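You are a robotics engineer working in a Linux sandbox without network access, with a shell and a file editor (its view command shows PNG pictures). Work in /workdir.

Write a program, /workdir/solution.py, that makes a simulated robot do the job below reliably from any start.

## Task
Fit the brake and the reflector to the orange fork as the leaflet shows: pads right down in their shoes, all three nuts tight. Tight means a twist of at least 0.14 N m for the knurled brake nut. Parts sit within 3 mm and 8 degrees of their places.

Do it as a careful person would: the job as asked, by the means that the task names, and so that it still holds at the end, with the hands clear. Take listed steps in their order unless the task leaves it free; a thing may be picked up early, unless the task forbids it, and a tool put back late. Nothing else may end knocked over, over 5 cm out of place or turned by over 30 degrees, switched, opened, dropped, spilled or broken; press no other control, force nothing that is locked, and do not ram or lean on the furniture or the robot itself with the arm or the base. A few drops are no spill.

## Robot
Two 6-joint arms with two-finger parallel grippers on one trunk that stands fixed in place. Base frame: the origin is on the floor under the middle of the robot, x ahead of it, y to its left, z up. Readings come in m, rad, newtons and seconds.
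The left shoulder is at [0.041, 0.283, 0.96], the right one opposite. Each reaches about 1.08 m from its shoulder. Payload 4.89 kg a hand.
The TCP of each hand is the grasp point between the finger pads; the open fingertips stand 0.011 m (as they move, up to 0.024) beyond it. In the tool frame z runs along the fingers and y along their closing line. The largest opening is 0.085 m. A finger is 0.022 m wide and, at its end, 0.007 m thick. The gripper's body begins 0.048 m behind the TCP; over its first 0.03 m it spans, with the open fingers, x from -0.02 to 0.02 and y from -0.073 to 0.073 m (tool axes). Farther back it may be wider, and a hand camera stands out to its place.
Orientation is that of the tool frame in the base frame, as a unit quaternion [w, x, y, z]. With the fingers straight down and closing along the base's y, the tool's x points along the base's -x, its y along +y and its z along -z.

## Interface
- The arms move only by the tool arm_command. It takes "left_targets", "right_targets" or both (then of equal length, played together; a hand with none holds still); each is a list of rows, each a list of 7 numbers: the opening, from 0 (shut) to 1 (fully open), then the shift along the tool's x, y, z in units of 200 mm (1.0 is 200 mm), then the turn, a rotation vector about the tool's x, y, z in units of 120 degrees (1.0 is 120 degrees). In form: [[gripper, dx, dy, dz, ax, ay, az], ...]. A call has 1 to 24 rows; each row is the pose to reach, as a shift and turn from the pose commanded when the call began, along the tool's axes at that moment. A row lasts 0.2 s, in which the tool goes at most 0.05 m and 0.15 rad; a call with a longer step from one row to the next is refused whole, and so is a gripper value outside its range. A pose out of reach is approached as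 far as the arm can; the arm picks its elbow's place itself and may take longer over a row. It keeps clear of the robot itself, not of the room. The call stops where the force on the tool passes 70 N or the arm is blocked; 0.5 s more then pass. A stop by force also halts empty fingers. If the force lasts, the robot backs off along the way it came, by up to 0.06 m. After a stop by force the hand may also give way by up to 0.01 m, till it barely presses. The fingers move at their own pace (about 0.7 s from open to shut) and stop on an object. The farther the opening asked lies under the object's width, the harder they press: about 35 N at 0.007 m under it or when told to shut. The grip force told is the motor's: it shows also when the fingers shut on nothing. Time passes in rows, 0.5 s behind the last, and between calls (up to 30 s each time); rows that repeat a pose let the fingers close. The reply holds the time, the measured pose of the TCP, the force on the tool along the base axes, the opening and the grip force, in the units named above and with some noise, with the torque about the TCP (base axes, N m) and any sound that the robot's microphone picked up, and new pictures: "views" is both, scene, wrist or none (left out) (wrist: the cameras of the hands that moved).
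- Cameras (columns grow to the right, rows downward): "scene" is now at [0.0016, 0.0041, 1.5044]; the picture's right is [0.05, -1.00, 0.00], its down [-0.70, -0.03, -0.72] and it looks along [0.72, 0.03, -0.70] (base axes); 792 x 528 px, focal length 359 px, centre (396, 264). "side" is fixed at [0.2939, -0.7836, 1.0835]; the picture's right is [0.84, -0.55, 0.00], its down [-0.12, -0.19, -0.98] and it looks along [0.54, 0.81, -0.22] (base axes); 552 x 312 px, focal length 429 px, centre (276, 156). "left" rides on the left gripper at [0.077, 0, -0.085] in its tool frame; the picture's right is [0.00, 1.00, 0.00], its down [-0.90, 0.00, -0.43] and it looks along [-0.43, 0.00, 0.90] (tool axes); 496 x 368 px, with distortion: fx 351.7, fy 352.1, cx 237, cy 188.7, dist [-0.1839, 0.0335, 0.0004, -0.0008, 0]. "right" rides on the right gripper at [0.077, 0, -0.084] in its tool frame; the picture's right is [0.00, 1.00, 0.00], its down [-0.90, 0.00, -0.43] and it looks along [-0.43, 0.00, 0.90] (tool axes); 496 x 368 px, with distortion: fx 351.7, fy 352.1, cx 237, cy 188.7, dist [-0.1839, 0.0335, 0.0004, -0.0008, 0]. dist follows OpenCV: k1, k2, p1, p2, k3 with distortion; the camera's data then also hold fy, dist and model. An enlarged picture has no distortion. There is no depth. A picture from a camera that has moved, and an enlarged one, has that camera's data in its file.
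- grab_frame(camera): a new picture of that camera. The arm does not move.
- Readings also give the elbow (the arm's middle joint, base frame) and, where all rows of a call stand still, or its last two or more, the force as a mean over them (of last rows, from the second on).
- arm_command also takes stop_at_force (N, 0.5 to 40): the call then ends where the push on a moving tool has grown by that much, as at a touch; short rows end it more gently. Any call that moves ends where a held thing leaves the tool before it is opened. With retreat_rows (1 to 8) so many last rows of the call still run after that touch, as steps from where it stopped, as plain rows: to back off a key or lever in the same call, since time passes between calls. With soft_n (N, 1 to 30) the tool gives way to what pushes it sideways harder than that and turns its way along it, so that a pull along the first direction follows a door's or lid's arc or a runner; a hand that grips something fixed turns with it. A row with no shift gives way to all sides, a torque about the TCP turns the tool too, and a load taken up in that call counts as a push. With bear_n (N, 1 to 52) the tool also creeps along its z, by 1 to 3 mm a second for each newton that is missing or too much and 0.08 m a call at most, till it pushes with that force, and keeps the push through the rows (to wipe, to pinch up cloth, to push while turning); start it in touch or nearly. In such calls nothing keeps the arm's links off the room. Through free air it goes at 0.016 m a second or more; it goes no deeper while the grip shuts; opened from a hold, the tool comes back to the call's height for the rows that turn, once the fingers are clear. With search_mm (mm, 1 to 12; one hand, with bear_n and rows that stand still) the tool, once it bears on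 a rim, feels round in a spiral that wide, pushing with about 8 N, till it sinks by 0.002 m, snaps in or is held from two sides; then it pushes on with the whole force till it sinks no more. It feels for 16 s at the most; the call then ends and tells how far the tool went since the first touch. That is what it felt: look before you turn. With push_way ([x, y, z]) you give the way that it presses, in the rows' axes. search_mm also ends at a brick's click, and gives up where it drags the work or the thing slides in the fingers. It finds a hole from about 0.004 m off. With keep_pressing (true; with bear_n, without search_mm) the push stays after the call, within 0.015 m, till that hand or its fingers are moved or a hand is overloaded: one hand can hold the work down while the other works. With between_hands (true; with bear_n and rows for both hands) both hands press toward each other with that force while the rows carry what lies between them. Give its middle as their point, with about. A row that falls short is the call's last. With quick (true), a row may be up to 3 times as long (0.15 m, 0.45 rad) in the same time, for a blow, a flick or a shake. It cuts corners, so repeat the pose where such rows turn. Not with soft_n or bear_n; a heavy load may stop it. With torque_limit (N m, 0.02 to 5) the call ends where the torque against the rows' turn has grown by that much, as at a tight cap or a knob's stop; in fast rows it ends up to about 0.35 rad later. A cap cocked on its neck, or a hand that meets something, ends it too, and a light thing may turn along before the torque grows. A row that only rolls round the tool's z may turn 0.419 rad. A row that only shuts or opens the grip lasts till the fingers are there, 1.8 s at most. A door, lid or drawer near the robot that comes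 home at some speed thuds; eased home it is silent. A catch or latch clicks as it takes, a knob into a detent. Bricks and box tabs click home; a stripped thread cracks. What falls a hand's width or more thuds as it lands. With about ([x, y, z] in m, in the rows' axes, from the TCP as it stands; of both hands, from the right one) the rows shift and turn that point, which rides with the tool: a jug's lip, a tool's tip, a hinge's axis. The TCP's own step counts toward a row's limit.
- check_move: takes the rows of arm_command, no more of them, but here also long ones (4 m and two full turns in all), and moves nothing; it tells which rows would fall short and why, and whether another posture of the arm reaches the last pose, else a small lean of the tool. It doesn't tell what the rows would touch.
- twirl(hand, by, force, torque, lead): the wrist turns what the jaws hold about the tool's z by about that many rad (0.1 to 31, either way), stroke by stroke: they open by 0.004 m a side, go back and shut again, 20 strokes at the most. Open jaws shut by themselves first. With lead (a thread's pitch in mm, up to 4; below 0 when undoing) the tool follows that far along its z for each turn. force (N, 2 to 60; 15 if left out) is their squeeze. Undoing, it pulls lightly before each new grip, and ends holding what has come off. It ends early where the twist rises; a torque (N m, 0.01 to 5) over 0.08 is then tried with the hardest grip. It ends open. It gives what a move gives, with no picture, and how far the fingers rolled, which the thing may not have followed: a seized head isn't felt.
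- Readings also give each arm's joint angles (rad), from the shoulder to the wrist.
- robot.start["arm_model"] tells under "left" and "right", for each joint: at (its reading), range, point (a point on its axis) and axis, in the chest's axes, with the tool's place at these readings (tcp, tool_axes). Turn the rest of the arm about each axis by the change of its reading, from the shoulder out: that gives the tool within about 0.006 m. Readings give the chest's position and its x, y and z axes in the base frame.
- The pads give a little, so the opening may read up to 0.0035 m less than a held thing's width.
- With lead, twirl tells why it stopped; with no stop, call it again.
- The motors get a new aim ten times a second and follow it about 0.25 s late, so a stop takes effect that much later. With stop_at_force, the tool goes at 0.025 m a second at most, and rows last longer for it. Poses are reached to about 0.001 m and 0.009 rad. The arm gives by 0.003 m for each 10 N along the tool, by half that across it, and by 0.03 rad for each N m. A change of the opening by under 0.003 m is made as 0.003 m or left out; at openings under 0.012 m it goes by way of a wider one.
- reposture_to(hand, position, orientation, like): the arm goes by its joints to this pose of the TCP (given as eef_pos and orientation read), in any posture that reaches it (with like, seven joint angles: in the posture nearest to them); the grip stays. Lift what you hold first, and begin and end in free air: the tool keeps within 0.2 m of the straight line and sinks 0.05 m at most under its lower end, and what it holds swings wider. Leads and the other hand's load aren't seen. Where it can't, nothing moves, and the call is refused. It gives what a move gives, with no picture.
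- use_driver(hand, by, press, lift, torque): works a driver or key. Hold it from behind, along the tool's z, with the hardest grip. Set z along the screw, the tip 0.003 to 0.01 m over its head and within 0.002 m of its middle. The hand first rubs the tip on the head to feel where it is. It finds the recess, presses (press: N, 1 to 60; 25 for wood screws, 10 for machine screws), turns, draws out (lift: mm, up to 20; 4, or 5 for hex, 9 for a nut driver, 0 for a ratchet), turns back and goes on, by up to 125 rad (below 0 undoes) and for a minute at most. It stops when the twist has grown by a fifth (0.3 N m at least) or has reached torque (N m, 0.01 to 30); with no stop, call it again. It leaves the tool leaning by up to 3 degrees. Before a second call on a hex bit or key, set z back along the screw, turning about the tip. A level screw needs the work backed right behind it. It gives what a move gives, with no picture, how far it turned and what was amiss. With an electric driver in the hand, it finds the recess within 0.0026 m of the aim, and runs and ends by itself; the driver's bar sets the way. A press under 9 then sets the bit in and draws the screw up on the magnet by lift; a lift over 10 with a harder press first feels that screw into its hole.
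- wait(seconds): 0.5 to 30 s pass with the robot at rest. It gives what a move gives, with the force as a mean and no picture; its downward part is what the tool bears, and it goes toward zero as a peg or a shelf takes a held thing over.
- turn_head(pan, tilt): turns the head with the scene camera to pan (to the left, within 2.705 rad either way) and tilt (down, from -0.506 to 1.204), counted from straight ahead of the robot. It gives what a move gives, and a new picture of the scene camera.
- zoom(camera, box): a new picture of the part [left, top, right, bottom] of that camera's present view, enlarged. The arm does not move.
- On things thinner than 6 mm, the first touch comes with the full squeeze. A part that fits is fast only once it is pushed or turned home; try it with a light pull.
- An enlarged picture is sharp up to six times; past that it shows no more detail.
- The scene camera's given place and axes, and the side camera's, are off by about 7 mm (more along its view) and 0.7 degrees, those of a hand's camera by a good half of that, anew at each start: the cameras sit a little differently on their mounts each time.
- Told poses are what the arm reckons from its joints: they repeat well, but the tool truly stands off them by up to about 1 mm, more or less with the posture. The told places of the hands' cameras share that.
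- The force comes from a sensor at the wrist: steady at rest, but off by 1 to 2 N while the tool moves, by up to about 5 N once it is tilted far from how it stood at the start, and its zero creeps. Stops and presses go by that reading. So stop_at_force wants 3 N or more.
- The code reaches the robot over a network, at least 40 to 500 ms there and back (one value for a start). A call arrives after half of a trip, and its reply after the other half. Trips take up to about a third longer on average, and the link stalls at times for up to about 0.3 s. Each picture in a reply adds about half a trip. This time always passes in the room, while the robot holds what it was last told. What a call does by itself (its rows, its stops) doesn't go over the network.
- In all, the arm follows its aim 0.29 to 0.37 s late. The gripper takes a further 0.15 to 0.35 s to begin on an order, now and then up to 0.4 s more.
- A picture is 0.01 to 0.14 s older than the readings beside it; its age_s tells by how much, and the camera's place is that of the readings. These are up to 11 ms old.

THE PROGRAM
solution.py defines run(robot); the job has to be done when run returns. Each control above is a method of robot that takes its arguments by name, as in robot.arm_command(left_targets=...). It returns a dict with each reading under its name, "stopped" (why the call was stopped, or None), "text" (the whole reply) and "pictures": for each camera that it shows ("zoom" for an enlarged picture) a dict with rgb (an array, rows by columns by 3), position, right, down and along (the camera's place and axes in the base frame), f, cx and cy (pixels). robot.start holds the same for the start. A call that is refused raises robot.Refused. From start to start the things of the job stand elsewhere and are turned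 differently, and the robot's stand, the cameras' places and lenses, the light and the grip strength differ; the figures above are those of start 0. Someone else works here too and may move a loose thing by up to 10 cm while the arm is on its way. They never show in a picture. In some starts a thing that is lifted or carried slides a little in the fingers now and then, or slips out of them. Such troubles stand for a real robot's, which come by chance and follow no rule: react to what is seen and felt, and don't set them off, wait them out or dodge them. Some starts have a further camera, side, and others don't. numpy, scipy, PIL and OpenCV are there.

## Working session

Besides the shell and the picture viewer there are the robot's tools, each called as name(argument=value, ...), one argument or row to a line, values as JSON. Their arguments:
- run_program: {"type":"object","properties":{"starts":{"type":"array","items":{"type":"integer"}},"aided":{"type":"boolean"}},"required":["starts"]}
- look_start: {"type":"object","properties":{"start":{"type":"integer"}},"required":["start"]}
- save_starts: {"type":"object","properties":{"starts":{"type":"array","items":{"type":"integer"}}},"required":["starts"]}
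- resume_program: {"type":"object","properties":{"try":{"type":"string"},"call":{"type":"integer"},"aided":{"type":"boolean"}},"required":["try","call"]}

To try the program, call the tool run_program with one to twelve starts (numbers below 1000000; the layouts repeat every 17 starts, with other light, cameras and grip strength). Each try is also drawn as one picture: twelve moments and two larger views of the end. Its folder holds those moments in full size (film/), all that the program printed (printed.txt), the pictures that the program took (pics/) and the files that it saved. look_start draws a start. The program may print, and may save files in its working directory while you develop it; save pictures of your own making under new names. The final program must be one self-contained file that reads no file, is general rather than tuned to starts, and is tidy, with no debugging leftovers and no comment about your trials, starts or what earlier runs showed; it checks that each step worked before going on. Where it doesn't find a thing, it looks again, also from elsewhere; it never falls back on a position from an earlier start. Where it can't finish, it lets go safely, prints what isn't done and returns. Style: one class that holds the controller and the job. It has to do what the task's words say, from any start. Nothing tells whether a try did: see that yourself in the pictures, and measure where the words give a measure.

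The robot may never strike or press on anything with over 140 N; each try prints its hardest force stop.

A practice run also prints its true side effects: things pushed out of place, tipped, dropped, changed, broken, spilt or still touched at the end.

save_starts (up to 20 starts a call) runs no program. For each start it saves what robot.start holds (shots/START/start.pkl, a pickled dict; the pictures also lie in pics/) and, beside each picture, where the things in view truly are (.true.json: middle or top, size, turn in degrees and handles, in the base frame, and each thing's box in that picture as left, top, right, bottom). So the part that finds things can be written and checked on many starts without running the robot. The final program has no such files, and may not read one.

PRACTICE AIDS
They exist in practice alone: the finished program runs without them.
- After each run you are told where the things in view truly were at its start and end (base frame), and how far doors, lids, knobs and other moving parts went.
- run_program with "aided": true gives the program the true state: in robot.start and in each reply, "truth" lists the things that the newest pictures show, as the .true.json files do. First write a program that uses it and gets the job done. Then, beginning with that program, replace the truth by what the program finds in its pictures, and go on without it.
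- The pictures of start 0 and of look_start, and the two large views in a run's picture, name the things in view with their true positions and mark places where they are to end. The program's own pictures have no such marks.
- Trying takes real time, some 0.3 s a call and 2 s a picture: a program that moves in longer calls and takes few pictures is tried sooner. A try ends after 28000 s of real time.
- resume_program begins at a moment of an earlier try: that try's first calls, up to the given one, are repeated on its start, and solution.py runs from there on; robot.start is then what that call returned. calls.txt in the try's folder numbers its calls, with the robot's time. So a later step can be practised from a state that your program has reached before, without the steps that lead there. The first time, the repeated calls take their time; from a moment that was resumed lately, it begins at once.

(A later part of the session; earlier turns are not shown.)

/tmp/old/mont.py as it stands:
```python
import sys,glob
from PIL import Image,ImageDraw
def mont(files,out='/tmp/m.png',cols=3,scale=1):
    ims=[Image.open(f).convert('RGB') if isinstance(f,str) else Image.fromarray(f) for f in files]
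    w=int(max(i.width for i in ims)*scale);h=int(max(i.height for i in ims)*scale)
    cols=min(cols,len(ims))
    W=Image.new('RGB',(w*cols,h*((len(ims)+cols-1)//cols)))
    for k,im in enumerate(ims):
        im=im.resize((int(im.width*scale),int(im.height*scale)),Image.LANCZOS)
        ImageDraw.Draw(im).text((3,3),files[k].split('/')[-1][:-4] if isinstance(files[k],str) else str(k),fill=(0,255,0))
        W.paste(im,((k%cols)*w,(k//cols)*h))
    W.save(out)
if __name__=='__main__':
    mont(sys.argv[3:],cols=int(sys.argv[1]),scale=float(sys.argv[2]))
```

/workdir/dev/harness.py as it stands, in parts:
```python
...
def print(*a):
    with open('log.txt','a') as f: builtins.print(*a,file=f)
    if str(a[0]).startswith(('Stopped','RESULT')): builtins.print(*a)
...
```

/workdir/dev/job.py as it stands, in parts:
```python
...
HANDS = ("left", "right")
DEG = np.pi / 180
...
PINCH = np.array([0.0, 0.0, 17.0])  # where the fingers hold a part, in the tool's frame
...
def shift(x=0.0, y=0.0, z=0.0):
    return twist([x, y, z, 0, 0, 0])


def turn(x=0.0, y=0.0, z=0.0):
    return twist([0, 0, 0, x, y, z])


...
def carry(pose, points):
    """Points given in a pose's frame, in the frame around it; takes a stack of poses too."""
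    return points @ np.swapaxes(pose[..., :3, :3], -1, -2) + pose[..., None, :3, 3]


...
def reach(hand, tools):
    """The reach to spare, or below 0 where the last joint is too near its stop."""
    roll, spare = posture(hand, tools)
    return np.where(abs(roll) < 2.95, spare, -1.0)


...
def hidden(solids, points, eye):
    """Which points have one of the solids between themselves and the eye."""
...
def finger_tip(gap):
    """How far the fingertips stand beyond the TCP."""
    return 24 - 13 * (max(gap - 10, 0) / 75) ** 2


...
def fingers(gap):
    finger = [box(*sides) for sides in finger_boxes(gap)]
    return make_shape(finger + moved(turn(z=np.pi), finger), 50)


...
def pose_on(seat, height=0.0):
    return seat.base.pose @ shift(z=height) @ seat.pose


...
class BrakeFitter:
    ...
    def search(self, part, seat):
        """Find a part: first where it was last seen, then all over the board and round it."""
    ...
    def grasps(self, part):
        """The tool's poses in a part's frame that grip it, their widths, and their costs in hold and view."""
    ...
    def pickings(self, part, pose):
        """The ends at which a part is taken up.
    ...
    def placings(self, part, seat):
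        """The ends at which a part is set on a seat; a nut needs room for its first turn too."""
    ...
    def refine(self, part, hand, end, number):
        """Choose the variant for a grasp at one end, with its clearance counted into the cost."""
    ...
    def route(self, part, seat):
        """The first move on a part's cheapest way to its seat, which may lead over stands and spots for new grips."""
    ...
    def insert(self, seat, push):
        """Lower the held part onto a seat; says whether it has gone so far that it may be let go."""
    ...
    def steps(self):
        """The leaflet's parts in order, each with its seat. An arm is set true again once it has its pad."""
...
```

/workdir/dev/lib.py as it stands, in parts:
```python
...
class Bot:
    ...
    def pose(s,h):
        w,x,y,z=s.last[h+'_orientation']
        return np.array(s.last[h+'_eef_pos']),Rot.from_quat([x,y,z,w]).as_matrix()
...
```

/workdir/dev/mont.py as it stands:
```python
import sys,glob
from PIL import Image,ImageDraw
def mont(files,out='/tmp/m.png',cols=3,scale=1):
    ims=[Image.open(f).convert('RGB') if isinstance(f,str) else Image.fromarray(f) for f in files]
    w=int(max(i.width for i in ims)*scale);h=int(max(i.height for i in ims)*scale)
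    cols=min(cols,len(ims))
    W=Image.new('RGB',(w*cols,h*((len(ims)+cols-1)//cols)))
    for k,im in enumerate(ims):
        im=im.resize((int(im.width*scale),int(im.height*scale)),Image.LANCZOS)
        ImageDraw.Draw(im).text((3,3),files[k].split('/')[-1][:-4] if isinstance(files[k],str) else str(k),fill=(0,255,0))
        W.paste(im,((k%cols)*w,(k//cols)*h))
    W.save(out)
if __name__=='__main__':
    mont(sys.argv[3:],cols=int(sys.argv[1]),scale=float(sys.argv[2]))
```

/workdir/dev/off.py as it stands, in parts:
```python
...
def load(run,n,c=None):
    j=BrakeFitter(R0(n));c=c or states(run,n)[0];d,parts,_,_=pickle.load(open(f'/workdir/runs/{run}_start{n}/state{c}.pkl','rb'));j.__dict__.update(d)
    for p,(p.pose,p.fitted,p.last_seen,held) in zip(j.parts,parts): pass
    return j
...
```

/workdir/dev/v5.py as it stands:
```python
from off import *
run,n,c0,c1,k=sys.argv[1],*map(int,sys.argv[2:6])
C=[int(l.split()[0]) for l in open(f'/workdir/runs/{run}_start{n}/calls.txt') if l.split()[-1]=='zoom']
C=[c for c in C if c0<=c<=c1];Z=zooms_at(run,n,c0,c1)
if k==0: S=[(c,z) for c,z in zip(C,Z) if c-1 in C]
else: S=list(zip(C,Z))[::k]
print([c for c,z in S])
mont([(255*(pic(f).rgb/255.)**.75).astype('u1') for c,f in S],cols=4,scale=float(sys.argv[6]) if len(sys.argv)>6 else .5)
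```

```bash
cd /workdir; sed -n 60,225p src/a_geom.py
```

```text
    left, _, right = np.linalg.svd(pose[:3, :3])
    pose[:3, :3] = left @ right
    return pose


def carry(pose, points):
    """Points given in a pose's frame, in the frame around it; takes a stack of poses too."""
    return points @ np.swapaxes(pose[..., :3, :3], -1, -2) + pose[..., None, :3, 3]


def swung(axis, pose, start, end, step=0.14):
    """A pose turned round the z of `axis` in even steps from one angle to another."""
    angles = np.linspace(start, end, int(abs(end - start) / step) + 2)
    return axis @ twist(np.outer(angles, [0, 0, 0, 0, 0, 1])) @ inv(axis) @ pose


def leaning(lean, heading):
    """The tool leaning toward a heading, its closing line level and its camera on top."""
    return turn(z=heading) @ turn(y=-lean) @ turn(x=np.pi)


def wrist_joints(hand, tools):
    """Where the three joints of the wrist lie at these tool poses, from the hand back to the forearm."""
    side = 1 if hand == "right" else -1
    last = tools[..., :3, 3] - 242 * tools[..., :3, 2]
    way = last - SHOULDERS[hand]
    pan = np.arctan2(way[..., 1], way[..., 0]) - side * np.arcsin(np.minimum(1, 134 / norm(way[..., :2], axis=-1)))
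    across = np.stack([-np.sin(pan), np.cos(pan), 0 * pan], -1)
    middle = last - 100 * unit(np.cross(tools[..., :3, 2], across))
    return np.stack([last, middle, middle - side * 134 * across], -2)


def posture(hand, tools):
    """The roll of the last joint at these tool poses, and the reach to spare (below 0: none)."""
    last, middle, first = np.moveaxis(wrist_joints(hand, tools), -2, 0)
    roll = np.arctan2(((last - middle) * tools[..., :3, 1]).sum(-1), ((middle - last) * tools[..., :3, 0]).sum(-1))
    bent = abs((unit(middle - first) * tools[..., :3, 2]).sum(-1)) < 0.92
    return roll, np.where(bent, 816 - norm(first - SHOULDERS[hand], axis=-1), -1.0)


def reach(hand, tools):
    """The reach to spare, or below 0 where the last joint is too near its stop."""
    roll, spare = posture(hand, tools)
    return np.where(abs(roll) < 2.95, spare, -1.0)


# ------------------------------------------------------------------ shapes

def circle(radius, x=0.0, y=0.0, corners=32):
    angles = (np.arange(corners) + 0.5) * 2 * np.pi / corners
    return np.c_[x + radius * np.cos(angles), y + radius * np.sin(angles)]


def oblong(x0, x1, y0, y1):
    return np.array([(x0, y0), (x1, y0), (x1, y1), (x0, y1)], float)


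def prism(outline, z0, z1, upper=None, axes=(0, 1, 2)):
    """A convex solid between two outlines."""
    ends = (outline, z0), (outline if upper is None else upper, z1)
    return [np.c_[np.array(flat, float), np.full(len(flat), z)][:, axes] for flat, z in ends]


def box(x0, x1, y0, y1, z0, z1):
    return prism(oblong(x0, x1, y0, y1), z0, z1)


def rod(radius, z0, z1, x=0.0, y=0.0, tip=None):
    return prism(circle(radius, x, y), z0, z1, circle(tip or radius, x, y))


def rim(outline, z):
    """An edge in an upward face, such as the mouth of a hole."""
    return prism(outline, z, z)[:1]


def moved(pose, pieces):
    return [[carry(pose, end) for end in piece] for piece in pieces]


def make_shape(pieces, step=1.5):
    """Convex solids, and points along their edges with the two faces that meet there."""
    solids, edges = [], []
    for piece in pieces:
        low, high = piece[0], piece[-1]
        low_next, high_next, n = np.roll(low, -1, 0), np.roll(high, -1, 0), len(low)
        if len(piece) == 1:
            up = unit(np.cross(low[1] - low[0], low[2] - low[1]))
            edges += [(a, b, up, up, False, -1) for a, b in zip(low, low_next)]
            continue
        lid = np.cross(low[1] - low[0], low[2] - low[1])
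        faces = unit(np.vstack([np.cross(low_next - low, high - low), lid, lid]))
        anchors, corners = np.vstack([low, low[0], high[0]]), np.vstack(piece)
        middle = corners.mean(0)
        faces *= np.sign(((anchors - middle) * faces).sum(1))[:, None]
        for i in range(n):
            edges += [(low[i], low_next[i], faces[i], faces[n], False, len(solids)),
                      (high[i], high_next[i], faces[i], faces[n + 1], False, len(solids)),
                      (low[i], high[i], faces[i], faces[(i - 1) % n], n > 12, len(solids))]
        solids.append(Record(faces=faces, levels=(faces * anchors).sum(1), corners=corners, middle=middle,
                             radius=norm(corners - middle, axis=1).max()))
    start, end, face_a, face_b, smooth, owner = (np.array(column) for column in zip(*edges))
    counts = np.maximum(1, np.round(norm(end - start, axis=1) / step)).astype(int)
    edge = np.repeat(np.arange(len(start)), counts)
    part = np.concatenate([(np.arange(count) + 0.5) / count for count in counts])
    points = start[edge] + (end - start)[edge] * part[:, None]
    bare = np.ones(len(points), bool)
    for index, solid in enumerate(solids):
        bare &= np.isin(owner[edge], (index, -1)) | (outside([solid], points) > 0.1)
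    edge = edge[bare]
    return Record(solids=solids, points=points[bare], along=unit(end - start)[edge],
                  face_a=face_a[edge], face_b=face_b[edge], smooth=smooth[edge])


def outside(solids, points):
    """About how far each point lies outside the solids."""
    return np.min([(points @ solid.faces.T - solid.levels).max(-1) for solid in solids], 0)


def filling(shape, count):
    """Points spread evenly through a shape."""
    cloud = np.random.default_rng(0).uniform(shape.points.min(0), shape.points.max(0), (40 * count, 3))
    return cloud[outside(shape.solids, cloud) < 0][:count]


def hidden(solids, points, eye):
    """Which points have one of the solids between themselves and the eye."""
    covered, rays = np.zeros(len(points), bool), unit(points - eye)
    for solid in solids:
        offset = solid.middle - eye
        near = np.flatnonzero(offset @ offset - (rays @ offset) ** 2 < solid.radius ** 2)
        if len(near):
            rate = (eye - points[near]) @ solid.faces.T
            cross = (solid.levels - 0.08 - points[near] @ solid.faces.T) / np.where(rate, rate, 1e-9)
            covered[near] |= np.where(rate < 0, cross, 0).max(1).clip(0) < np.where(rate < 0, 1, cross).min(1)
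    return covered


def finger_tip(gap):
    """How far the fingertips stand beyond the TCP."""
    return 24 - 13 * (max(gap - 10, 0) / 75) ** 2


def finger_boxes(gap):
    """The finger on the tool's +y side, as boxes."""
    tip, half = finger_tip(gap), gap / 2
    return [(-11, 11, half, half + 7, tip - 38, tip), (-8, 8, half, half + 14, tip - 50, tip - 9),
            (-20, 20, half, half + 27, -50, tip - 42)]


@functools.lru_cache(None)
def hand_boxes(gap):
    """The middles and half sizes of boxes round the +y side of a hand and its camera, and the whole hand's corners."""
    tip = finger_tip(gap)
    links = [(-8, 8, gap / 2, gap / 2 + 22, tip - 50, tip - 28), (-9, 9, 0, 34 + gap / 2.2, -78, tip - 46),
             (-20, 20, 0, 55 + gap / 5, -90, -50)]
    boxes = np.array(finger_boxes(gap) + links + [(-38, 38, 0, 63, -165, -78), (40, 100, 0, 45, -118, -68),
                                                  (-46, 46, 0, 46, -290, -165)])
    middles, halves = (boxes[:, 1::2] + boxes[:, ::2]) / 2, (boxes[:, 1::2] - boxes[:, ::2]) / 2
    corners = (middles[:, None] + halves[:, None] * list(itertools.product((-1, 1), repeat=3))).reshape(-1, 3)
    return middles, halves, np.vstack([corners, corners * [1, -1, 1]])


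def fingers(gap):
    finger = [box(*sides) for sides in finger_boxes(gap)]
    return make_shape(finger + moved(turn(z=np.pi), finger), 50)
```

```bash
cd /workdir/dev; cat > b1.py <<'EOF'
from off import *
import job
def corner(g,w):
    t=finger_tip(w);return carry(g,np.array([[x,0,t] for x in(-11,11)]))[:,2].min()
def test(run,n,step,zs):
    log=open(f'/workdir/runs/{run}_start{n}/log.txt').read()
    c=int(re.search(r'(\d+) t=\d+ route booster',log)[1]);j=load(run,n,c);b=j.booster
    arch=[shift(29.9+51.7*np.cos(a),50*np.sin(a))@turn(z=a) for a in np.arange(-105,106,step)*DEG]
    b.sites=[(s@shift(z=z),18.5,c) for z,c in zs for s in arch];b.grasps,b.widths,b.looseness=j.grasps(b)
    seat=[s for p,s in j.steps() if p is b][0];out=[]
    for k in range(3):
        t=time.time();r=j.route(b,seat);T=j.kit@pose_on(r.seat)@r.spin@r.grasp
        out.append(f'{r.cost:.2f} {r.hand} {r.seat.base.name} g{np.round(carry(r.grasp,PINCH[None])[0])} low {corner(r.grasp,18.5):.1f} lean {np.degrees(np.arccos(-T[2,2])):.0f} sp {reach(r.hand,T):.0f} {time.time()-t:.0f}s')
        b.misses.append(b.pose@r.turned@r.grasp)
    print(n,step,zs,' | '.join(out),flush=True)
for n in (521,538,536):
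    for step,zs in ((15,((3,.15),(5.5,.275))),(7.5,((3,.15),(5.5,.275))),(5,((3,.15),(5.5,.275)))):
        test('040',n,step,zs)
EOF
python3 b1.py
```

```text
521 15 ((3, 0.15), (5.5, 0.275)) 3.50 left fork g[ 47. -47.  15.] low 2.4 lean 37 sp 27 1s | 3.81 left fork g[ 69. -33.  15.] low 2.4 lean 37 sp 46 1s | 4.60 left fork g[ 47. -47.  15.] low 2.4 lean 37 sp 27 1s
521 7.5 ((3, 0.15), (5.5, 0.275)) 3.30 left fork g[ 40. -49.  15.] low 2.4 lean 37 sp 15 1s | 3.68 left fork g[ 73. -27.  15.] low 2.4 lean 37 sp 43 1s | 4.23 left fork g[ 63. -38.  15.] low 2.3 lean 45 sp 64 2s
521 5 ((3, 0.15), (5.5, 0.275)) 2.86 left fork g[ 38. -49.  15.] low 2.4 lean 37 sp 10 1s | 3.44 left fork g[ 73. -28.  15.] low 2.3 lean 52 sp 74 1s | 3.86 left fork g[ 38. -49.  15.] low 2.4 lean 37 sp 10 2s
538 15 ((3, 0.15), (5.5, 0.275)) 3.50 left fork g[ 47. -47.  15.] low 2.4 lean 37 sp 30 1s | 3.81 left fork g[ 69. -33.  15.] low 2.4 lean 37 sp 48 1s | 4.60 left fork g[ 47. -47.  15.] low 2.4 lean 37 sp 30 1s
538 7.5 ((3, 0.15), (5.5, 0.275)) 3.22 left fork g[ 40. -49.  15.] low 2.4 lean 37 sp 18 1s | 3.68 left fork g[ 73. -27.  15.] low 2.4 lean 37 sp 46 1s | 4.23 left fork g[ 40. -49.  15.] low 2.4 lean 37 sp 18 2s
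538 5 ((3, 0.15), (5.5, 0.275)) 2.78 left fork g[ 38. -49.  15.] low 2.4 lean 37 sp 13 1s | 3.44 left fork g[ 73. -28.  15.] low 2.3 lean 52 sp 77 1s | 3.78 left fork g[ 38. -49.  15.] low 2.4 lean 37 sp 13 2s
536 15 ((3, 0.15), (5.5, 0.275)) 1.89 left fork g[ 34. -50.  11.] low -1.5 lean 37 sp 50 0s | 2.89 left fork g[ 34. -50.  11.] low -1.5 lean 37 sp 50 1s | 2.96 left fork g[79. 15. 15.] low 2.3 lean 45 sp 18 1s
536 7.5 ((3, 0.15), (5.5, 0.275)) 1.89 left fork g[ 34. -50.  11.] low -1.5 lean 37 sp 50 1s | 2.89 left fork g[ 34. -50.  11.] low -1.5 lean 37 sp 50 1s | 2.96 left fork g[79. 15. 15.] low 2.3 lean 45 sp 18 1s
536 5 ((3, 0.15), (5.5, 0.275)) 1.89 left fork g[ 34. -50.  11.] low -1.5 lean 37 sp 50 1s | 2.76 left fork g[ 39. -49.  10.] low -1.3 lean 30 sp 47 1s | 2.96 left fork g[79. 15. 15.] low 2.3 lean 45 sp 18 1s
```

```bash
cd /workdir/dev; sed -i 's/^for n in (521.*/for n in (521,538,536,514,48):/; s/^    for step,zs in .*/    for step,zs in ((15,((3,.15),(4.3,.215))),(15,((3,.15),(4.3,.215),(5.5,1)))):/' b1.py; python3 b1.py; cd ..; for n in 521 538 518 514; do echo $n; grep -E " route " runs/040_start$n/log.txt | sed -E 's/^[0-9]+ t=[0-9]+ route //; s/ camz [-0-9.]+//g' | cut -c1-130; done
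```

```text
521 15 ((3, 0.15), (4.3, 0.215)) 3.86 left fork g[ 47. -47.   9.] low -2.7 lean 37 sp 28 1s | 4.17 left fork g[ 69. -33.  13.] low 1.2 lean 37 sp 46 1s | 4.96 left fork g[ 47. -47.   9.] low -2.7 lean 37 sp 28 2s
521 15 ((3, 0.15), (4.3, 0.215), (5.5, 1)) 3.86 left fork g[ 47. -47.   9.] low -2.7 lean 37 sp 28 1s | 4.17 left fork g[ 69. -33.  13.] low 1.2 lean 37 sp 46 1s | 4.96 left fork g[ 47. -47.   9.] low -2.7 lean 37 sp 28 2s
538 15 ((3, 0.15), (4.3, 0.215)) 3.86 left fork g[ 47. -47.   9.] low -2.7 lean 37 sp 31 1s | 4.17 left fork g[ 69. -33.  13.] low 1.2 lean 37 sp 48 1s | 4.96 left fork g[ 47. -47.   9.] low -2.7 lean 37 sp 31 2s
538 15 ((3, 0.15), (4.3, 0.215), (5.5, 1)) 3.86 left fork g[ 47. -47.   9.] low -2.7 lean 37 sp 31 1s | 4.17 left fork g[ 69. -33.  13.] low 1.2 lean 37 sp 48 1s | 4.96 left fork g[ 47. -47.   9.] low -2.7 lean 37 sp 31 2s
536 15 ((3, 0.15), (4.3, 0.215)) 2.05 left fork g[ 34. -50.   9.] low -2.7 lean 37 sp 51 0s | 3.05 left fork g[ 34. -50.   9.] low -2.7 lean 37 sp 51 1s | 3.37 left fork g[79. 15. 14.] low 1.1 lean 45 sp 18 1s
536 15 ((3, 0.15), (4.3, 0.215), (5.5, 1)) 2.05 left fork g[ 34. -50.   9.] low -2.7 lean 37 sp 51 0s | 3.05 left fork g[ 34. -50.   9.] low -2.7 lean 37 sp 51 1s | 3.37 left fork g[79. 15. 14.] low 1.1 lean 45 sp 18 1s
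514 15 ((3, 0.15), (4.3, 0.215)) 1.85 left fork g[ 34. -50.   9.] low -2.7 lean 37 sp 77 1s | 2.85 left fork g[ 34. -50.   9.] low -2.7 lean 37 sp 77 1s | 2.95 left fork g[ 43. -48.  -4.] low -11.0 lean 0 sp 18 1s
514 15 ((3, 0.15), (4.3, 0.215), (5.5, 1)) 1.85 left fork g[ 34. -50.   9.] low -2.7 lean 37 sp 77 1s | 2.85 left fork g[ 34. -50.   9.] low -2.7 lean 37 sp 77 1s | 2.95 left fork g[ 43. -48.  -4.] low -11.0 lean 0 sp 18 1s
48 15 ((3, 0.15), (4.3, 0.215)) 1.85 left fork g[ 34. -50.   9.] low -2.7 lean 37 sp 113 1s | 2.58 left fork g[ 43. -48.  -4.] low -11.0 lean 0 sp 42 1s | 2.62 left fork g[34. 50.  9.] low -2.7 lean 37 sp 16 1s
48 15 ((3, 0.15), (4.3, 0.215), (5.5, 1)) 1.85 left fork g[ 34. -50.   9.] low -2.7 lean 37 sp 113 1s | 2.58 left fork g[ 43. -48.  -4.] low -11.0 lean 0 sp 42 1s | 2.62 left fork g[34. 50.  9.] low -2.7 lean 37 sp 16 1s
521
clamp arm: cost 0.71 right w18 seat fork g[ 30. -23.   3.] [lean 7 az 109 spare 217][lean 38 az 0 spare 22] (1s)
cradle arm: cost 0.51 left w18 seat board g[30. 19.  6.] [lean 29 az 74 spare 168][lean 27 az -135 spare 104] (5s)
cradle arm: cost 3.01 left w23 seat fork g[ 2. -0. 19.] [lean 63 az -11 spare 377][lean 52 az -90 spare 18] (1s)
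pad: cost 0.15 left w7.9 seat pocket g[-0.  0. 53.] [lean 15 az 90 spare 111][lean 15 az -90 spare 153] (2s)
pad: cost 1.90 right w12.0 seat clamp arm g[-0. -6. 63.] [lean 52 az 0 spare 79][lean 54 az 3 spare 46] (0s)
pad: cost 1.68 right w12.0 seat cradle arm g[ 0. -5. 60.] [lean 23 az -0 spare 67][lean 22 az 6 spare 18] (0s)
washer: cost 0.72 right w18 seat fork g[-0.  2.  7.] [lean 52 az -45 spare 44][lean 53 az 37 spare 25] (0s)
washer: cost 0.49 right w18 seat fork g[-0. -4.  6.] [lean 30 az -68 spare 29][lean 30 az 45 spare 47] (2s)
sleeve: cost 1.00 right w14 seat fork g[-0.  2. 15.] [lean 52 az -30 spare 46][lean 53 az 37 spare 25] (3s)
sleeve: cost 0.62 right w14 seat fork g[-0.  4. 14.] [lean 30 az -38 spare 50][lean 30 az 60 spare 33] (3s)
booster: cost 3.50 left w18.5 seat fork g[ 47. -47.  15.] [lean 37 az -75 spare 83][lean 37 az -75 spare 27] (1s)
nut: cost 0.98 left w18 seat fork g[-0.  3. 13.] [lean 52 az -98 spare 93][lean 52 az -30 spare 41] (0s)
nut: cost 0.30 left w18 seat fork g[-0.  4. 12.] [lean 30 az -90 spare 70][lean 30 az -30 spare 64] (1s)
reflector: cost 3.74 right w36 seat fork g[ 46. -19.   7.] [lean 15 az -0 spare 82][lean 15 az -0 spare 43] (1s)
nut: cost 0.28 right w18 seat fork g[-0. -4. 10.] [lean 30 az -98 spare 37][lean 30 az 60 spare 34] (1s)
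538
clamp arm: cost 0.68 right w18 seat fork g[ 30. -23.   3.] [lean 7 az 110 spare 218][lean 38 az -0 spare 23] (0s)
cradle arm: cost 0.51 left w18 seat board g[30. 19.  6.] [lean 29 az 74 spare 169][lean 27 az -135 spare 105] (5s)
cradle arm: cost 2.78 left w23 seat fork g[ 2. -0. 19.] [lean 62 az -11 spare 379][lean 52 az -90 spare 20] (1s)
pad: cost 0.15 left w7.9 seat pocket g[-0.  0. 53.] [lean 15 az 90 spare 110][lean 15 az -90 spare 152] (2s)
pad: cost 1.90 right w12.0 seat clamp arm g[-0. -6. 63.] [lean 52 az -0 spare 78][lean 53 az 3 spare 45] (0s)
pad: cost 1.89 right w12.0 seat cradle arm g[-0.  1. 61.] [lean 23 az -0 spare 62][lean 22 az 5 spare 14] (0s)
washer: cost 0.73 right w18 seat fork g[-0.  2.  7.] [lean 52 az -45 spare 44][lean 53 az 37 spare 25] (0s)
washer: cost 0.49 right w18 seat fork g[-0. -4.  6.] [lean 30 az -68 spare 30][lean 30 az 45 spare 48] (1s)
washer: cost 4.51 right w18 seat fork g[-0. -6. 12.] [lean 38 az -2 spare 108][lean 38 az -15 spare 36] (4s)
washer: cost 4.51 right w18 seat fork g[-0. -6. 12.] [lean 38 az -2 spare 108][lean 38 az -15 spare 36] (3s)
washer: cost 5.04 right w18 seat fork g[-0.  1. 13.] [lean 60 az -24 spare 76][lean 60 az -23 spare 37] (3s)
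washer: cost 5.04 right w18 seat fork g[-0.  1. 13.] [lean 60 az -24 spare 76][lean 60 az -23 spare 37] (3s)
sleeve: cost 1.00 right w14 seat fork g[-0.  2. 15.] [lean 52 az -30 spare 46][lean 53 az 37 spare 27] (3s)
sleeve: cost 0.62 right w14 seat fork g[-0.  4. 14.] [lean 30 az -38 spare 50][lean 30 az 60 spare 34] (4s)
booster: cost 3.50 left w18.5 seat fork g[ 47. -47.  15.] [lean 37 az -75 spare 85][lean 37 az -75 spare 30] (1s)
nut: cost 0.98 left w18 seat fork g[-0.  3. 13.] [lean 52 az -113 spare 37][lean 52 az -30 spare 41] (0s)
nut: cost 0.30 left w18 seat fork g[-0.  4. 12.] [lean 30 az -105 spare 40][lean 30 az -30 spare 64] (1s)
reflector: cost 3.74 right w36 seat fork g[ 46. -19.   7.] [lean 15 az 0 spare 82][lean 15 az 0 spare 43] (1s)
nut: cost 0.28 right w18 seat fork g[-0. -4. 10.] [lean 30 az -98 spare 38][lean 30 az 60 spare 36] (1s)
518
clamp arm: cost 0.59 right w18 seat fork g[ 30. -23.   9.] [lean 7 az 151 spare 183][lean 37 az -0 spare 67] (0s)
cradle arm: cost 0.99 left w18 seat board g[30. 23.  9.] [lean 8 az -94 spare 249][lean 3 az 90 spare 234] (4s)
cradle arm: cost 1.67 left w23 seat fork g[ 4. -0. 14.] [lean 57 az 51 spare 298][lean 37 az -90 spare 52] (0s)
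pad: cost 2.60 left w12.0 seat clamp arm g[ 0.  6. 58.] [lean 23 az 180 spare 70][lean 23 az 5 spare 12] (0s)
pad: cost 1.17 right w12.0 seat cradle arm g[ 0. -4. 60.] [lean 15 az -0 spare 81][lean 15 az 8 spare 36] (0s)
washer: cost 0.51 right w18 seat fork g[-0. -4.  6.] [lean 37 az -53 spare 63][lean 38 az 37 spare 43] (1s)
washer: cost 0.49 right w18 seat fork g[-0. -4.  6.] [lean 30 az -53 spare 100][lean 30 az 82 spare 47] (1s)
sleeve: cost 0.81 right w14 seat fork g[-0. -4. 14.] [lean 37 az -30 spare 79][lean 37 az -0 spare 29] (4s)
sleeve: cost 0.54 right w14 seat fork g[-0.  5. 13.] [lean 23 az 97 spare 87][lean 23 az 75 spare 39] (4s)
booster: cost 1.89 left w18.5 seat fork g[ 34. -50.  11.] [lean 37 az -90 spare 90][lean 37 az -90 spare 49] (1s)
nut: cost 0.31 left w18 seat fork g[-0.  3. 12.] [lean 37 az -53 spare 208][lean 37 az -30 spare 57] (1s)
nut: cost 0.27 left w18 seat fork g[-0.  0.  9.] [lean 23 az 60 spare 36][lean 23 az 37 spare 31] (1s)
reflector: cost 0.88 right w52 seat fork g[36.  0.  6.] [lean 30 az 90 spare 49][lean 30 az 90 spare 38] (0s)
nut: cost 0.27 right w18 seat fork g[-0.  0.  9.] [lean 23 az 127 spare 120][lean 23 az 75 spare 47] (1s)
514
clamp arm: cost 1.05 left w18 seat fork g[ 30. -24.  10.] [lean 24 az -73 spare 28][lean 30 az -0 spare 79] (1s)
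cradle arm: cost 1.50 left w23 seat fork g[ 5. -0. 12.] [lean 53 az -49 spare 331][lean 15 az -90 spare 51] (0s)
pad: cost 1.36 left w12.0 seat clamp arm g[ 0. -2. 60.] [lean 22 az 180 spare 101][lean 23 az 5 spare 50] (0s)
pad: cost 1.27 left w7.9 seat cradle arm g[ 5. -0. 61.] [lean 22 az -90 spare 217][lean 20 az -92 spare 23] (0s)
washer: cost 0.49 left w18 seat fork g[-0.  4.  6.] [lean 30 az -98 spare 212][lean 30 az 30 spare 29] (1s)
washer: cost 0.49 left w18 seat fork g[-0.  4.  6.] [lean 30 az -98 spare 202][lean 30 az 45 spare 79] (1s)
sleeve: cost 0.59 left w14 seat fork g[-0. -5. 13.] [lean 23 az 67 spare 145][lean 23 az 7 spare 33] (3s)
sleeve: cost 0.59 left w14 seat fork g[-0. -5. 13.] [lean 23 az 67 spare 124][lean 23 az 60 spare 43] (4s)
booster: cost 1.69 left w18.5 seat fork g[ 34. -50.  11.] [lean 37 az -90 spare 71][lean 37 az -90 spare 76] (1s)
nut: cost 0.27 left w18 seat fork g[-0. -0.  9.] [lean 23 az 67 spare 116][lean 22 az -23 spare 46] (1s)
nut: cost 0.27 left w18 seat fork g[-0.  0.  9.] [lean 23 az 67 spare 86][lean 23 az 60 spare 41] (1s)
reflector: cost 0.93 right w52 seat fork g[36.  0.  7.] [lean 38 az 90 spare 51][lean 38 az 90 spare 26] (0s)
nut: cost 0.28 right w18 seat fork g[-0.  4. 10.] [lean 30 az -90 spare 42][lean 30 az 75 spare 34] (1s)
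```

```bash
cd /workdir; sed -n 222,238p runs/040_start521/log.txt | cut -c1-150; sed -n 300,315p runs/040_start538/log.txt | cut -c1-150; cd dev; cat > b2.py <<'EOF'
from off import *
def corner(g,w):
    t=finger_tip(w);return carry(g,np.array([[x,0,t] for x in(-11,11)]))[:,2].min()
j=load('040',521,425);b=j.booster
arch=[shift(29.9+51.7*np.cos(a),50*np.sin(a))@turn(z=a) for a in np.arange(-105,106,7.5)*DEG]
b.sites=[(s@shift(z=z),18.5,z/20) for z in (3,4.3,5.5) for s in arch];b.grasps,b.widths,b.looseness=j.grasps(b)
seat=[s for p,s in j.steps() if p is b][0]
A,B=j.pickings(b,b.pose),j.placings(b,seat);L=[]
for h in HANDS:
    for n in np.flatnonzero(b.looseness+A[h].least+B[h].least<4.3):
        j.refine(b,h,B[h],n)
        if B[h].least[n]<9: j.refine(b,h,A[h],n)
        c=b.looseness[n]+A[h].least[n]+B[h].least[n]
        if c<4.3: L.append((c,h,n))
for c,h,n in sorted(L)[:40]:
    g=b.grasps[n];T=j.kit@pose_on(seat)@g;m=carry(inv(g),b.marks);r=carry(inv(j.eye[h]),m)
    print(f'{c:.2f} {h} loose {b.looseness[n]:.2f} pick {A[h].least[n]:.2f} put {B[h].least[n]:.2f} g{np.round(carry(g,PINCH[None])[0])} low {corner(g,18.5):.1f} lean {np.degrees(np.arccos(-T[2,2])):.0f} sp {reach(h,T):.0f}',(abs(r[:,:2])>r[:,2:]*[.75,.56]).any(1).astype(int),hidden(fingers(18.5).solids,m,j.eye[h][:3,3]).astype(int))
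EOF
python3 b2.py
```

```text
425 t=954 route booster: cost 3.50 left w18.5 seat fork g[ 47. -47.  15.] [lean 37 az -75 camz 0.6 spare 83][lean 37 az -75 camz 0.6 spare 27] (1s)
  fit107 come_to q=0.73 [-1.4  0.9 -0.1 -1.1  0.4  0.2] err [0.1 0.7 0.5] dyaw 0 tilt 1/0
  fit108 come_to q=0.74 [-0.3 -0.2  0.1  0.  -0.  -0.2] err [0.3 0.4 0.5] dyaw -0 tilt 1/0
436 t=978 take booster:  gap 17.5 F [ 0.7 -0.1 -0.2] (25s)
437 t=980 slide : False gap 17.5 F [ 1.   0.6 -1.6] h 14.9 (5s)
  fit109 measure_load q=0.72 [ 0.2  1.3 -0.  -0.2 -0.5 -0. ] err [-0.5  0.3 -0. ] dyaw 0 tilt 1/1
  fit110 measure_load q=0.74 [-1.   0.1  0.1  0.   0.6  0.6] err [-0.3  0.3 -0. ] dyaw 0 tilt 1/1
  fit111 measure_base q=0.58 [-0.7  1.1 -1.8  0.   0.  -0. ] 
444 t=994 line_up :  gap 17.5 F [ 0.6 -0.5 -0.7] (23s)
  STOP call 446: stopped in row 6 (left hand): the force on the tool changed by as much as was asked; the commanded pose now li
446 t=1000 slide : True gap 17.5 F [0.7 0.  0.5] h 2.3 (23s)
453 t=1009 bear_down : False gap 17.5 F [ 0.2 -0.1  7.2] (59s)
453 t=1009 insert : True gap 17.5 F [ 0.2 -0.1  7.2] h 2.0 (82s)
  fit112 measure_base q=0.59 [-0.1  0.  -0.3  0.   0.   0. ] 
  fit113 check_seat q=0.69 [-0.3 -0.3  2.   0.4  0.2 -0.4] err [ 0.1  0.6 -0.5] dyaw -0 tilt 1/0
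459 t=1018 check_seat booster: off [ 0.2 -0.   2.4 -0.2  0.4 -0.4] gap 69.8 F [ 1.1 -0.2 -0.1] (6s)
SAVED 459
478 t=1093 route booster: cost 3.50 left w18.5 seat fork g[ 47. -47.  15.] [lean 37 az -75 camz 0.6 spare 85][lean 37 az -75 camz 0.6 spare 30] (1s)
  fit171 come_to q=0.71 [ 0.6 -0.4  1.  -0.8  0.4  0.2] err [-0.2  0.5  0.8] dyaw 0 tilt 1/0
  fit172 come_to q=0.72 [-0.2  0.2  0.1  0.  -0.  -0.1] err [-0.4  0.3  0.9] dyaw 0 tilt 1/0
491 t=1122 take booster:  gap 17.1 F [-1.5 -0.7  0.4] (30s)
492 t=1123 slide : False gap 17.1 F [-1.5 -0.5 -1.4] h 15.1 (6s)
  fit173 measure_load q=0.68 [ 0.6  1.3 -0.   0.  -0.  -0.1] err [-0.6  0.4  0.5] dyaw 0 tilt 0/1
  fit174 measure_load q=0.69 [-0.4  0.1  0.1  0.1  0.4  0.3] err [-0.5  0.3  0.6] dyaw 0 tilt 0/1
  fit175 measure_base q=0.60 [ 1.1 -0.3  0.3  0.  -0.   0. ] 
499 t=1138 line_up :  gap 17.1 F [-1.6 -0.7  0. ] (22s)
  STOP call 501: stopped in row 8 (left hand): the force on the tool changed by as much as was asked; the commanded pose now li
501 t=1145 slide : True gap 17.1 F [-1.6 -1.4  1.5] h 1.4 (15s)
501 t=1145 insert : True gap 17.1 F [-1.6 -1.4  1.5] h 1.4 (15s)
  fit176 measure_base q=0.56 [ 0.3  0.5 -1.1  0.   0.   0. ] 
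  fit177 check_seat q=0.65 [-0.6 -0.2  1.9 -0.1  0.1 -0.5] err [-0.6  0.3  0. ] dyaw -1 tilt 0/0
507 t=1152 check_seat booster: off [ 0.1 -0.2  1.9 -0.1 -0.1 -0.5] gap 70.3 F [-1.6 -0.2 -0.3] (5s)
SAVED 507
3.10 left loose 2.43 pick 0.16 put 0.51 g[ 40. -49.  15.] low 2.4 lean 37 sp 15 [1 1 0 0] [1 0 0 0]
3.30 left loose 3.06 pick 0.12 put 0.12 g[ 47. -47.  15.] low 2.4 lean 37 sp 27 [1 1 0 0] [1 0 1 0]
3.46 left loose 2.74 pick 0.36 put 0.36 g[ 47. -47.  11.] low -1.5 lean 37 sp 28 [1 1 0 1] [1 0 1 0]
3.47 left loose 3.06 pick 0.21 put 0.21 g[ 73. -27.  15.] low 2.4 lean 37 sp 43 [1 1 1 0] [1 0 1 0]
3.50 left loose 3.07 pick 0.25 put 0.18 g[ 63. -38.  15.] low 2.3 lean 45 sp 64 [1 1 1 0] [1 0 1 0]
3.52 left loose 3.06 pick 0.34 put 0.11 g[ 69. -33.  15.] low 2.4 lean 37 sp 46 [1 1 1 0] [1 0 1 0]
3.57 left loose 2.74 pick 0.41 put 0.41 g[ 53. -45.  11.] low -1.5 lean 37 sp 37 [1 1 1 1] [1 0 1 0]
3.60 left loose 3.07 pick 0.39 put 0.14 g[ 64. -37.  15.] low 2.4 lean 37 sp 45 [1 1 1 0] [1 0 1 0]
3.64 left loose 3.06 pick 0.30 put 0.28 g[ 68. -34.  15.] low 2.3 lean 45 sp 64 [1 1 1 0] [1 0 1 0]
3.66 left loose 2.68 pick 0.49 put 0.49 g[ 47. -47.   9.] low -2.7 lean 37 sp 28 [1 1 1 1] [1 0 1 0]
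3.70 left loose 3.07 pick 0.35 put 0.28 g[ 65. -37.  14.] low 2.5 lean 30 sp 23 [1 1 1 0] [1 0 1 0]
3.72 left loose 3.06 pick 0.29 put 0.37 g[ 74. -27.  14.] low 2.5 lean 30 sp 19 [1 1 1 0] [1 0 1 0]
3.72 left loose 3.06 pick 0.41 put 0.26 g[ 72. -28.  15.] low 2.3 lean 45 sp 62 [1 1 1 0] [1 0 1 0]
3.73 left loose 3.07 pick 0.30 put 0.36 g[ 62. -39.  15.] low 2.3 lean 52 sp 76 [1 1 1 0] [1 0 1 0]
3.74 left loose 2.73 pick 0.33 put 0.67 g[ 40. -49.  11.] low -1.5 lean 37 sp 16 [1 1 0 1] [1 0 1 0]
3.75 left loose 3.07 pick 0.18 put 0.51 g[ 54. -44.  14.] low 2.5 lean 30 sp 17 [1 1 1 0] [1 0 1 0]
3.76 left loose 3.00 pick 0.20 put 0.56 g[ 40. -49.  13.] low 1.2 lean 37 sp 15 [1 1 0 0] [1 0 1 0]
3.78 left loose 3.06 pick 0.38 put 0.34 g[ 70. -32.  14.] low 2.5 lean 30 sp 22 [1 1 1 0] [1 0 1 0]
3.79 left loose 2.93 pick 0.25 put 0.60 g[ 40. -49.  12.] low -0.1 lean 37 sp 15 [1 1 0 0] [1 0 1 0]
3.80 left loose 2.51 pick 0.64 put 0.64 g[ 46. -47.   8.] low -4.3 lean 37 sp 28 [1 1 1 1] [1 0 1 0]
3.80 left loose 3.00 pick 0.58 put 0.22 g[ 73. -27.  13.] low 1.2 lean 37 sp 43 [1 1 1 0] [1 0 1 0]
3.81 left loose 2.68 pick 0.66 put 0.47 g[ 53. -45.   9.] low -2.7 lean 37 sp 37 [1 1 1 1] [1 0 1 0]
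3.81 left loose 2.45 pick 0.68 put 0.68 g[ 46. -47.   7.] low -5.5 lean 37 sp 28 [1 1 1 1] [1 0 1 0]
3.87 left loose 3.00 pick 0.63 put 0.24 g[ 69. -33.  13.] low 1.2 lean 37 sp 46 [1 1 1 0] [1 0 1 0]
3.88 left loose 3.01 pick 0.59 put 0.28 g[ 63. -38.  14.] low 1.1 lean 45 sp 64 [1 1 1 0] [1 0 1 0]
3.89 left loose 2.61 pick 0.64 put 0.64 g[ 47. -47.   8.] low -4.0 lean 37 sp 28 [1 1 1 1] [1 0 1 0]
3.92 left loose 3.00 pick 0.64 put 0.28 g[ 68. -34.  14.] low 1.1 lean 45 sp 64 [1 1 1 0] [1 0 1 0]
3.95 left loose 3.06 pick 0.17 put 0.71 g[ 48. -47.  14.] low 2.5 lean 30 sp 10 [1 1 0 0] [1 0 1 0]
3.96 left loose 3.06 pick 0.54 put 0.36 g[ 67. -34.  15.] low 2.3 lean 52 sp 77 [1 1 1 0] [1 0 1 0]
3.98 left loose 3.06 pick 0.56 put 0.36 g[ 72. -29.  15.] low 2.3 lean 52 sp 75 [1 1 1 0] [1 0 1 0]
4.00 left loose 2.67 pick 0.49 put 0.83 g[ 40. -49.   9.] low -2.7 lean 37 sp 16 [1 1 0 1] [1 0 1 0]
4.04 left loose 3.01 pick 0.54 put 0.50 g[ 62. -39.  14.] low 1.1 lean 52 sp 76 [1 1 1 0] [1 0 1 0]
4.05 left loose 3.00 pick 0.26 put 0.79 g[ 48. -47.  13.] low 1.3 lean 30 sp 10 [1 1 0 0] [1 0 1 0]
4.07 left loose 2.74 pick 0.51 put 0.82 g[ 54. -45.  10.] low -1.3 lean 30 sp 18 [1 1 1 1] [1 0 1 0]
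4.09 left loose 3.00 pick 0.53 put 0.56 g[ 74. -27.  13.] low 1.3 lean 30 sp 19 [1 1 1 0] [1 0 1 0]
4.10 left loose 3.00 pick 0.76 put 0.33 g[ 70. -32.  13.] low 1.3 lean 30 sp 22 [1 1 1 0] [1 0 1 0]
4.10 left loose 3.00 pick 0.75 put 0.35 g[ 72. -28.  14.] low 1.1 lean 45 sp 62 [1 1 1 0] [1 0 1 0]
4.15 left loose 2.50 pick 0.66 put 0.99 g[ 40. -49.   8.] low -4.3 lean 37 sp 16 [1 1 0 1] [1 0 1 0]
4.17 left loose 3.06 pick 0.50 put 0.60 g[ 67. -35.  15.] low 2.3 lean 60 sp 83 [1 1 1 0] [1 0 1 0]
4.21 left loose 3.94 pick 0.13 put 0.13 g[ 53. -45.  15.] low 2.4 lean 37 sp 36 [1 1 1 1] [1 0 1 0]
```

```bash
cd /workdir/dev; sed -i 's/^for n in (521.*/for n in (521,538,536,514,48,519,525):/; s/^    for step,zs in .*/    for step,zs in ((15,((3,.15),(5,.25))),(15,((3,.15),(4.7,.235)))):/' b1.py; python3 b1.py | cut -c1-230; python3 - <<'EOF'
import sys; sys.path.insert(0,'/workdir/dev')
from off import *
mont([np.array(Image.open(f)) for f in ('/workdir/runs/040_start521/f109_measure_load.jpg','/workdir/runs/040_start538/f173_measure_load.jpg')],cols=2,scale=1)
EOF
```

```text
521 15 ((3, 0.15), (5, 0.25)) 3.64 left fork g[ 47. -47.  10.] low -2.0 lean 37 sp 28 1s | 3.96 left fork g[ 69. -33.  14.] low 1.9 lean 37 sp 46 1s | 4.73 left fork g[ 47. -47.  10.] low -2.0 lean 37 sp 28 1s
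521 15 ((3, 0.15), (4.7, 0.235)) 3.79 left fork g[ 47. -47.  10.] low -2.3 lean 37 sp 28 1s | 4.09 left fork g[ 69. -33.  14.] low 1.6 lean 37 sp 46 1s | 4.88 left fork g[ 47. -47.  10.] low -2.3 lean 37 sp 28 1s
538 15 ((3, 0.15), (5, 0.25)) 3.64 left fork g[ 47. -47.  10.] low -2.0 lean 37 sp 30 1s | 3.96 left fork g[ 69. -33.  14.] low 1.9 lean 37 sp 48 1s | 4.73 left fork g[ 47. -47.  10.] low -2.0 lean 37 sp 30 1s
538 15 ((3, 0.15), (4.7, 0.235)) 3.79 left fork g[ 47. -47.  10.] low -2.3 lean 37 sp 31 1s | 4.09 left fork g[ 69. -33.  14.] low 1.6 lean 37 sp 48 1s | 4.88 left fork g[ 47. -47.  10.] low -2.3 lean 37 sp 31 2s
536 15 ((3, 0.15), (5, 0.25)) 1.98 left fork g[ 34. -50.  10.] low -2.0 lean 37 sp 50 0s | 2.98 left fork g[ 34. -50.  10.] low -2.0 lean 37 sp 50 1s | 3.17 left fork g[79. 15. 14.] low 1.8 lean 45 sp 18 1s
536 15 ((3, 0.15), (4.7, 0.235)) 1.97 left fork g[ 34. -50.  10.] low -2.3 lean 37 sp 50 0s | 2.97 left fork g[ 34. -50.  10.] low -2.3 lean 37 sp 50 1s | 3.28 left fork g[79. 15. 14.] low 1.5 lean 45 sp 18 1s
514 15 ((3, 0.15), (5, 0.25)) 1.78 left fork g[ 34. -50.  10.] low -2.0 lean 37 sp 76 1s | 2.78 left fork g[ 34. -50.  10.] low -2.0 lean 37 sp 76 1s | 2.81 left fork g[73. 28. 14.] low 1.9 lean 38 sp 22 1s
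514 15 ((3, 0.15), (4.7, 0.235)) 1.77 left fork g[ 34. -50.  10.] low -2.3 lean 37 sp 77 1s | 2.77 left fork g[ 34. -50.  10.] low -2.3 lean 37 sp 77 1s | 2.90 left fork g[73. 28. 14.] low 1.6 lean 38 sp 22 1s
48 15 ((3, 0.15), (5, 0.25)) 1.78 left fork g[ 34. -50.  10.] low -2.0 lean 37 sp 113 1s | 2.50 left fork g[ 12. -47.  13.] low 2.0 lean 30 sp 23 1s | 2.56 left fork g[34. 50. 10.] low -2.0 lean 37 sp 16 1s
48 15 ((3, 0.15), (4.7, 0.235)) 1.77 left fork g[ 34. -50.  10.] low -2.3 lean 37 sp 113 1s | 2.54 left fork g[34. 50. 10.] low -2.3 lean 37 sp 16 1s | 2.56 left fork g[ 11. -47.  12.] low 1.9 lean 23 sp 31 1s
519 15 ((3, 0.15), (5, 0.25)) 1.98 left fork g[ 34. -50.  10.] low -2.0 lean 37 sp 49 0s | 2.98 left fork g[ 34. -50.  10.] low -2.0 lean 37 sp 49 1s | 3.22 left fork g[79. 15. 14.] low 1.8 lean 45 sp 16 1s
519 15 ((3, 0.15), (4.7, 0.235)) 1.97 left fork g[ 34. -50.  10.] low -2.3 lean 37 sp 49 0s | 2.97 left fork g[ 34. -50.  10.] low -2.3 lean 37 sp 49 1s | 3.32 left fork g[79. 15. 14.] low 1.5 lean 45 sp 16 1s
525 15 ((3, 0.15), (5, 0.25)) 1.78 left fork g[ 34. -50.  10.] low -2.0 lean 37 sp 76 1s | 2.78 left fork g[ 34. -50.  10.] low -2.0 lean 37 sp 76 1s | 2.80 left fork g[73. 28. 14.] low 1.9 lean 38 sp 22 1s
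525 15 ((3, 0.15), (4.7, 0.235)) 1.77 left fork g[ 34. -50.  10.] low -2.3 lean 37 sp 76 1s | 2.77 left fork g[ 34. -50.  10.] low -2.3 lean 37 sp 76 1s | 2.90 left fork g[73. 28. 14.] low 1.6 lean 38 sp 22 1s
```

View /tmp/m.png

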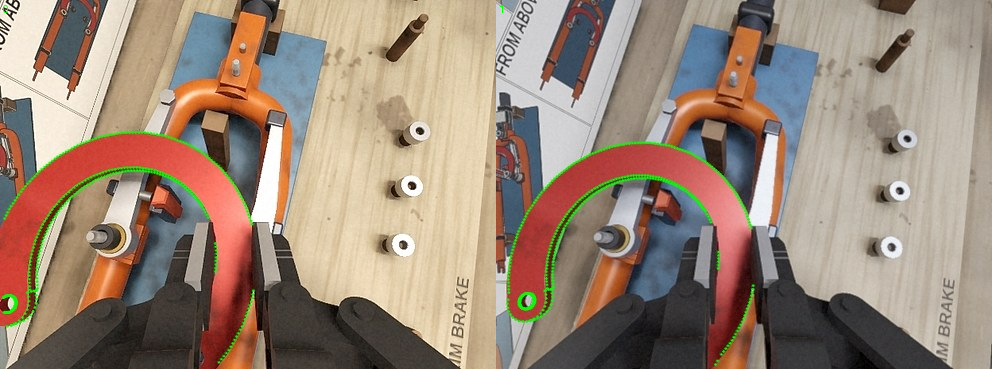

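```bash
cd /workdir/dev; sed -n 150,178p ../runs/043_start549/calls.txt | awk '{printf "%s:%s:%s ", $1,$2,substr($4,1,1)}'; echo; sed -n 195,256p ../runs/043_start547/calls.txt | awk '{printf "%s:%s:%s ", $1,$2,substr($4,1,1)}'; echo; python3 v5.py 043 549 156 176 1 0.45; cp /tmp/m.png /tmp/m549.png;  python3 v5.py 043 547 205 256 1 0.45; cp /tmp/m.png /tmp/m547.png
```

```text
150:286.4:a 151:286.5:z 152:287.9:a 153:287.9:z 154:291.1:a 155:291.2:z 156:292.8:a 157:292.9:z 158:297.4:a 159:301.2:a 160:301.3:z 161:303.4:a 162:304.8:a 163:307.2:a 164:308.7:a 165:309.9:a 166:312.2:a 167:313.8:a 168:318.2:a 169:320.4:a 170:320.5:z 171:322.3:a 172:322.4:z 173:325.2:a 174:325.3:z 175:329.3:a 176:329.4:z 177:331.2:a 178:331.3:z 
195:392.4:a 196:393.4:a 197:394.3:a 198:395.3:a 199:397.1:a 200:398.6:a 201:400.5:a 202:400.6:z 203:401.8:a 204:401.8:z 205:406.6:a 206:410.9:a 207:413.7:a 208:413.8:z 209:415.8:a 210:415.9:z 211:420.3:a 212:424.7:a 213:428.4:a 214:428.5:z 215:430.4:a 216:431.9:a 217:434.3:a 218:435.7:a 219:437.0:a 220:438.7:a 221:440.1:a 222:441.7:a 223:443.6:a 224:443.7:z 225:444.9:a 226:445.0:z 227:449.8:a 228:454.2:a 229:457.4:a 230:457.4:z 231:459.4:a 232:459.5:z 233:464.0:a 234:468.3:a 235:472.1:a 236:472.2:z 237:474.1:a 238:475.6:a 239:478.0:a 240:479.3:a 241:480.5:a 242:482.2:a 243:483.2:a 244:484.2:a 245:485.1:a 246:486.1:a 247:487.0:a 248:488.0:a 249:488.9:a 250:490.7:a 251:492.3:a 252:494.1:a 253:494.2:z 254:495.6:a 255:495.7:z 256:501.5:a 
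[157, 160, 170, 172, 174, 176]
[208, 210, 214, 224, 226, 230, 232, 236, 253, 255]
```

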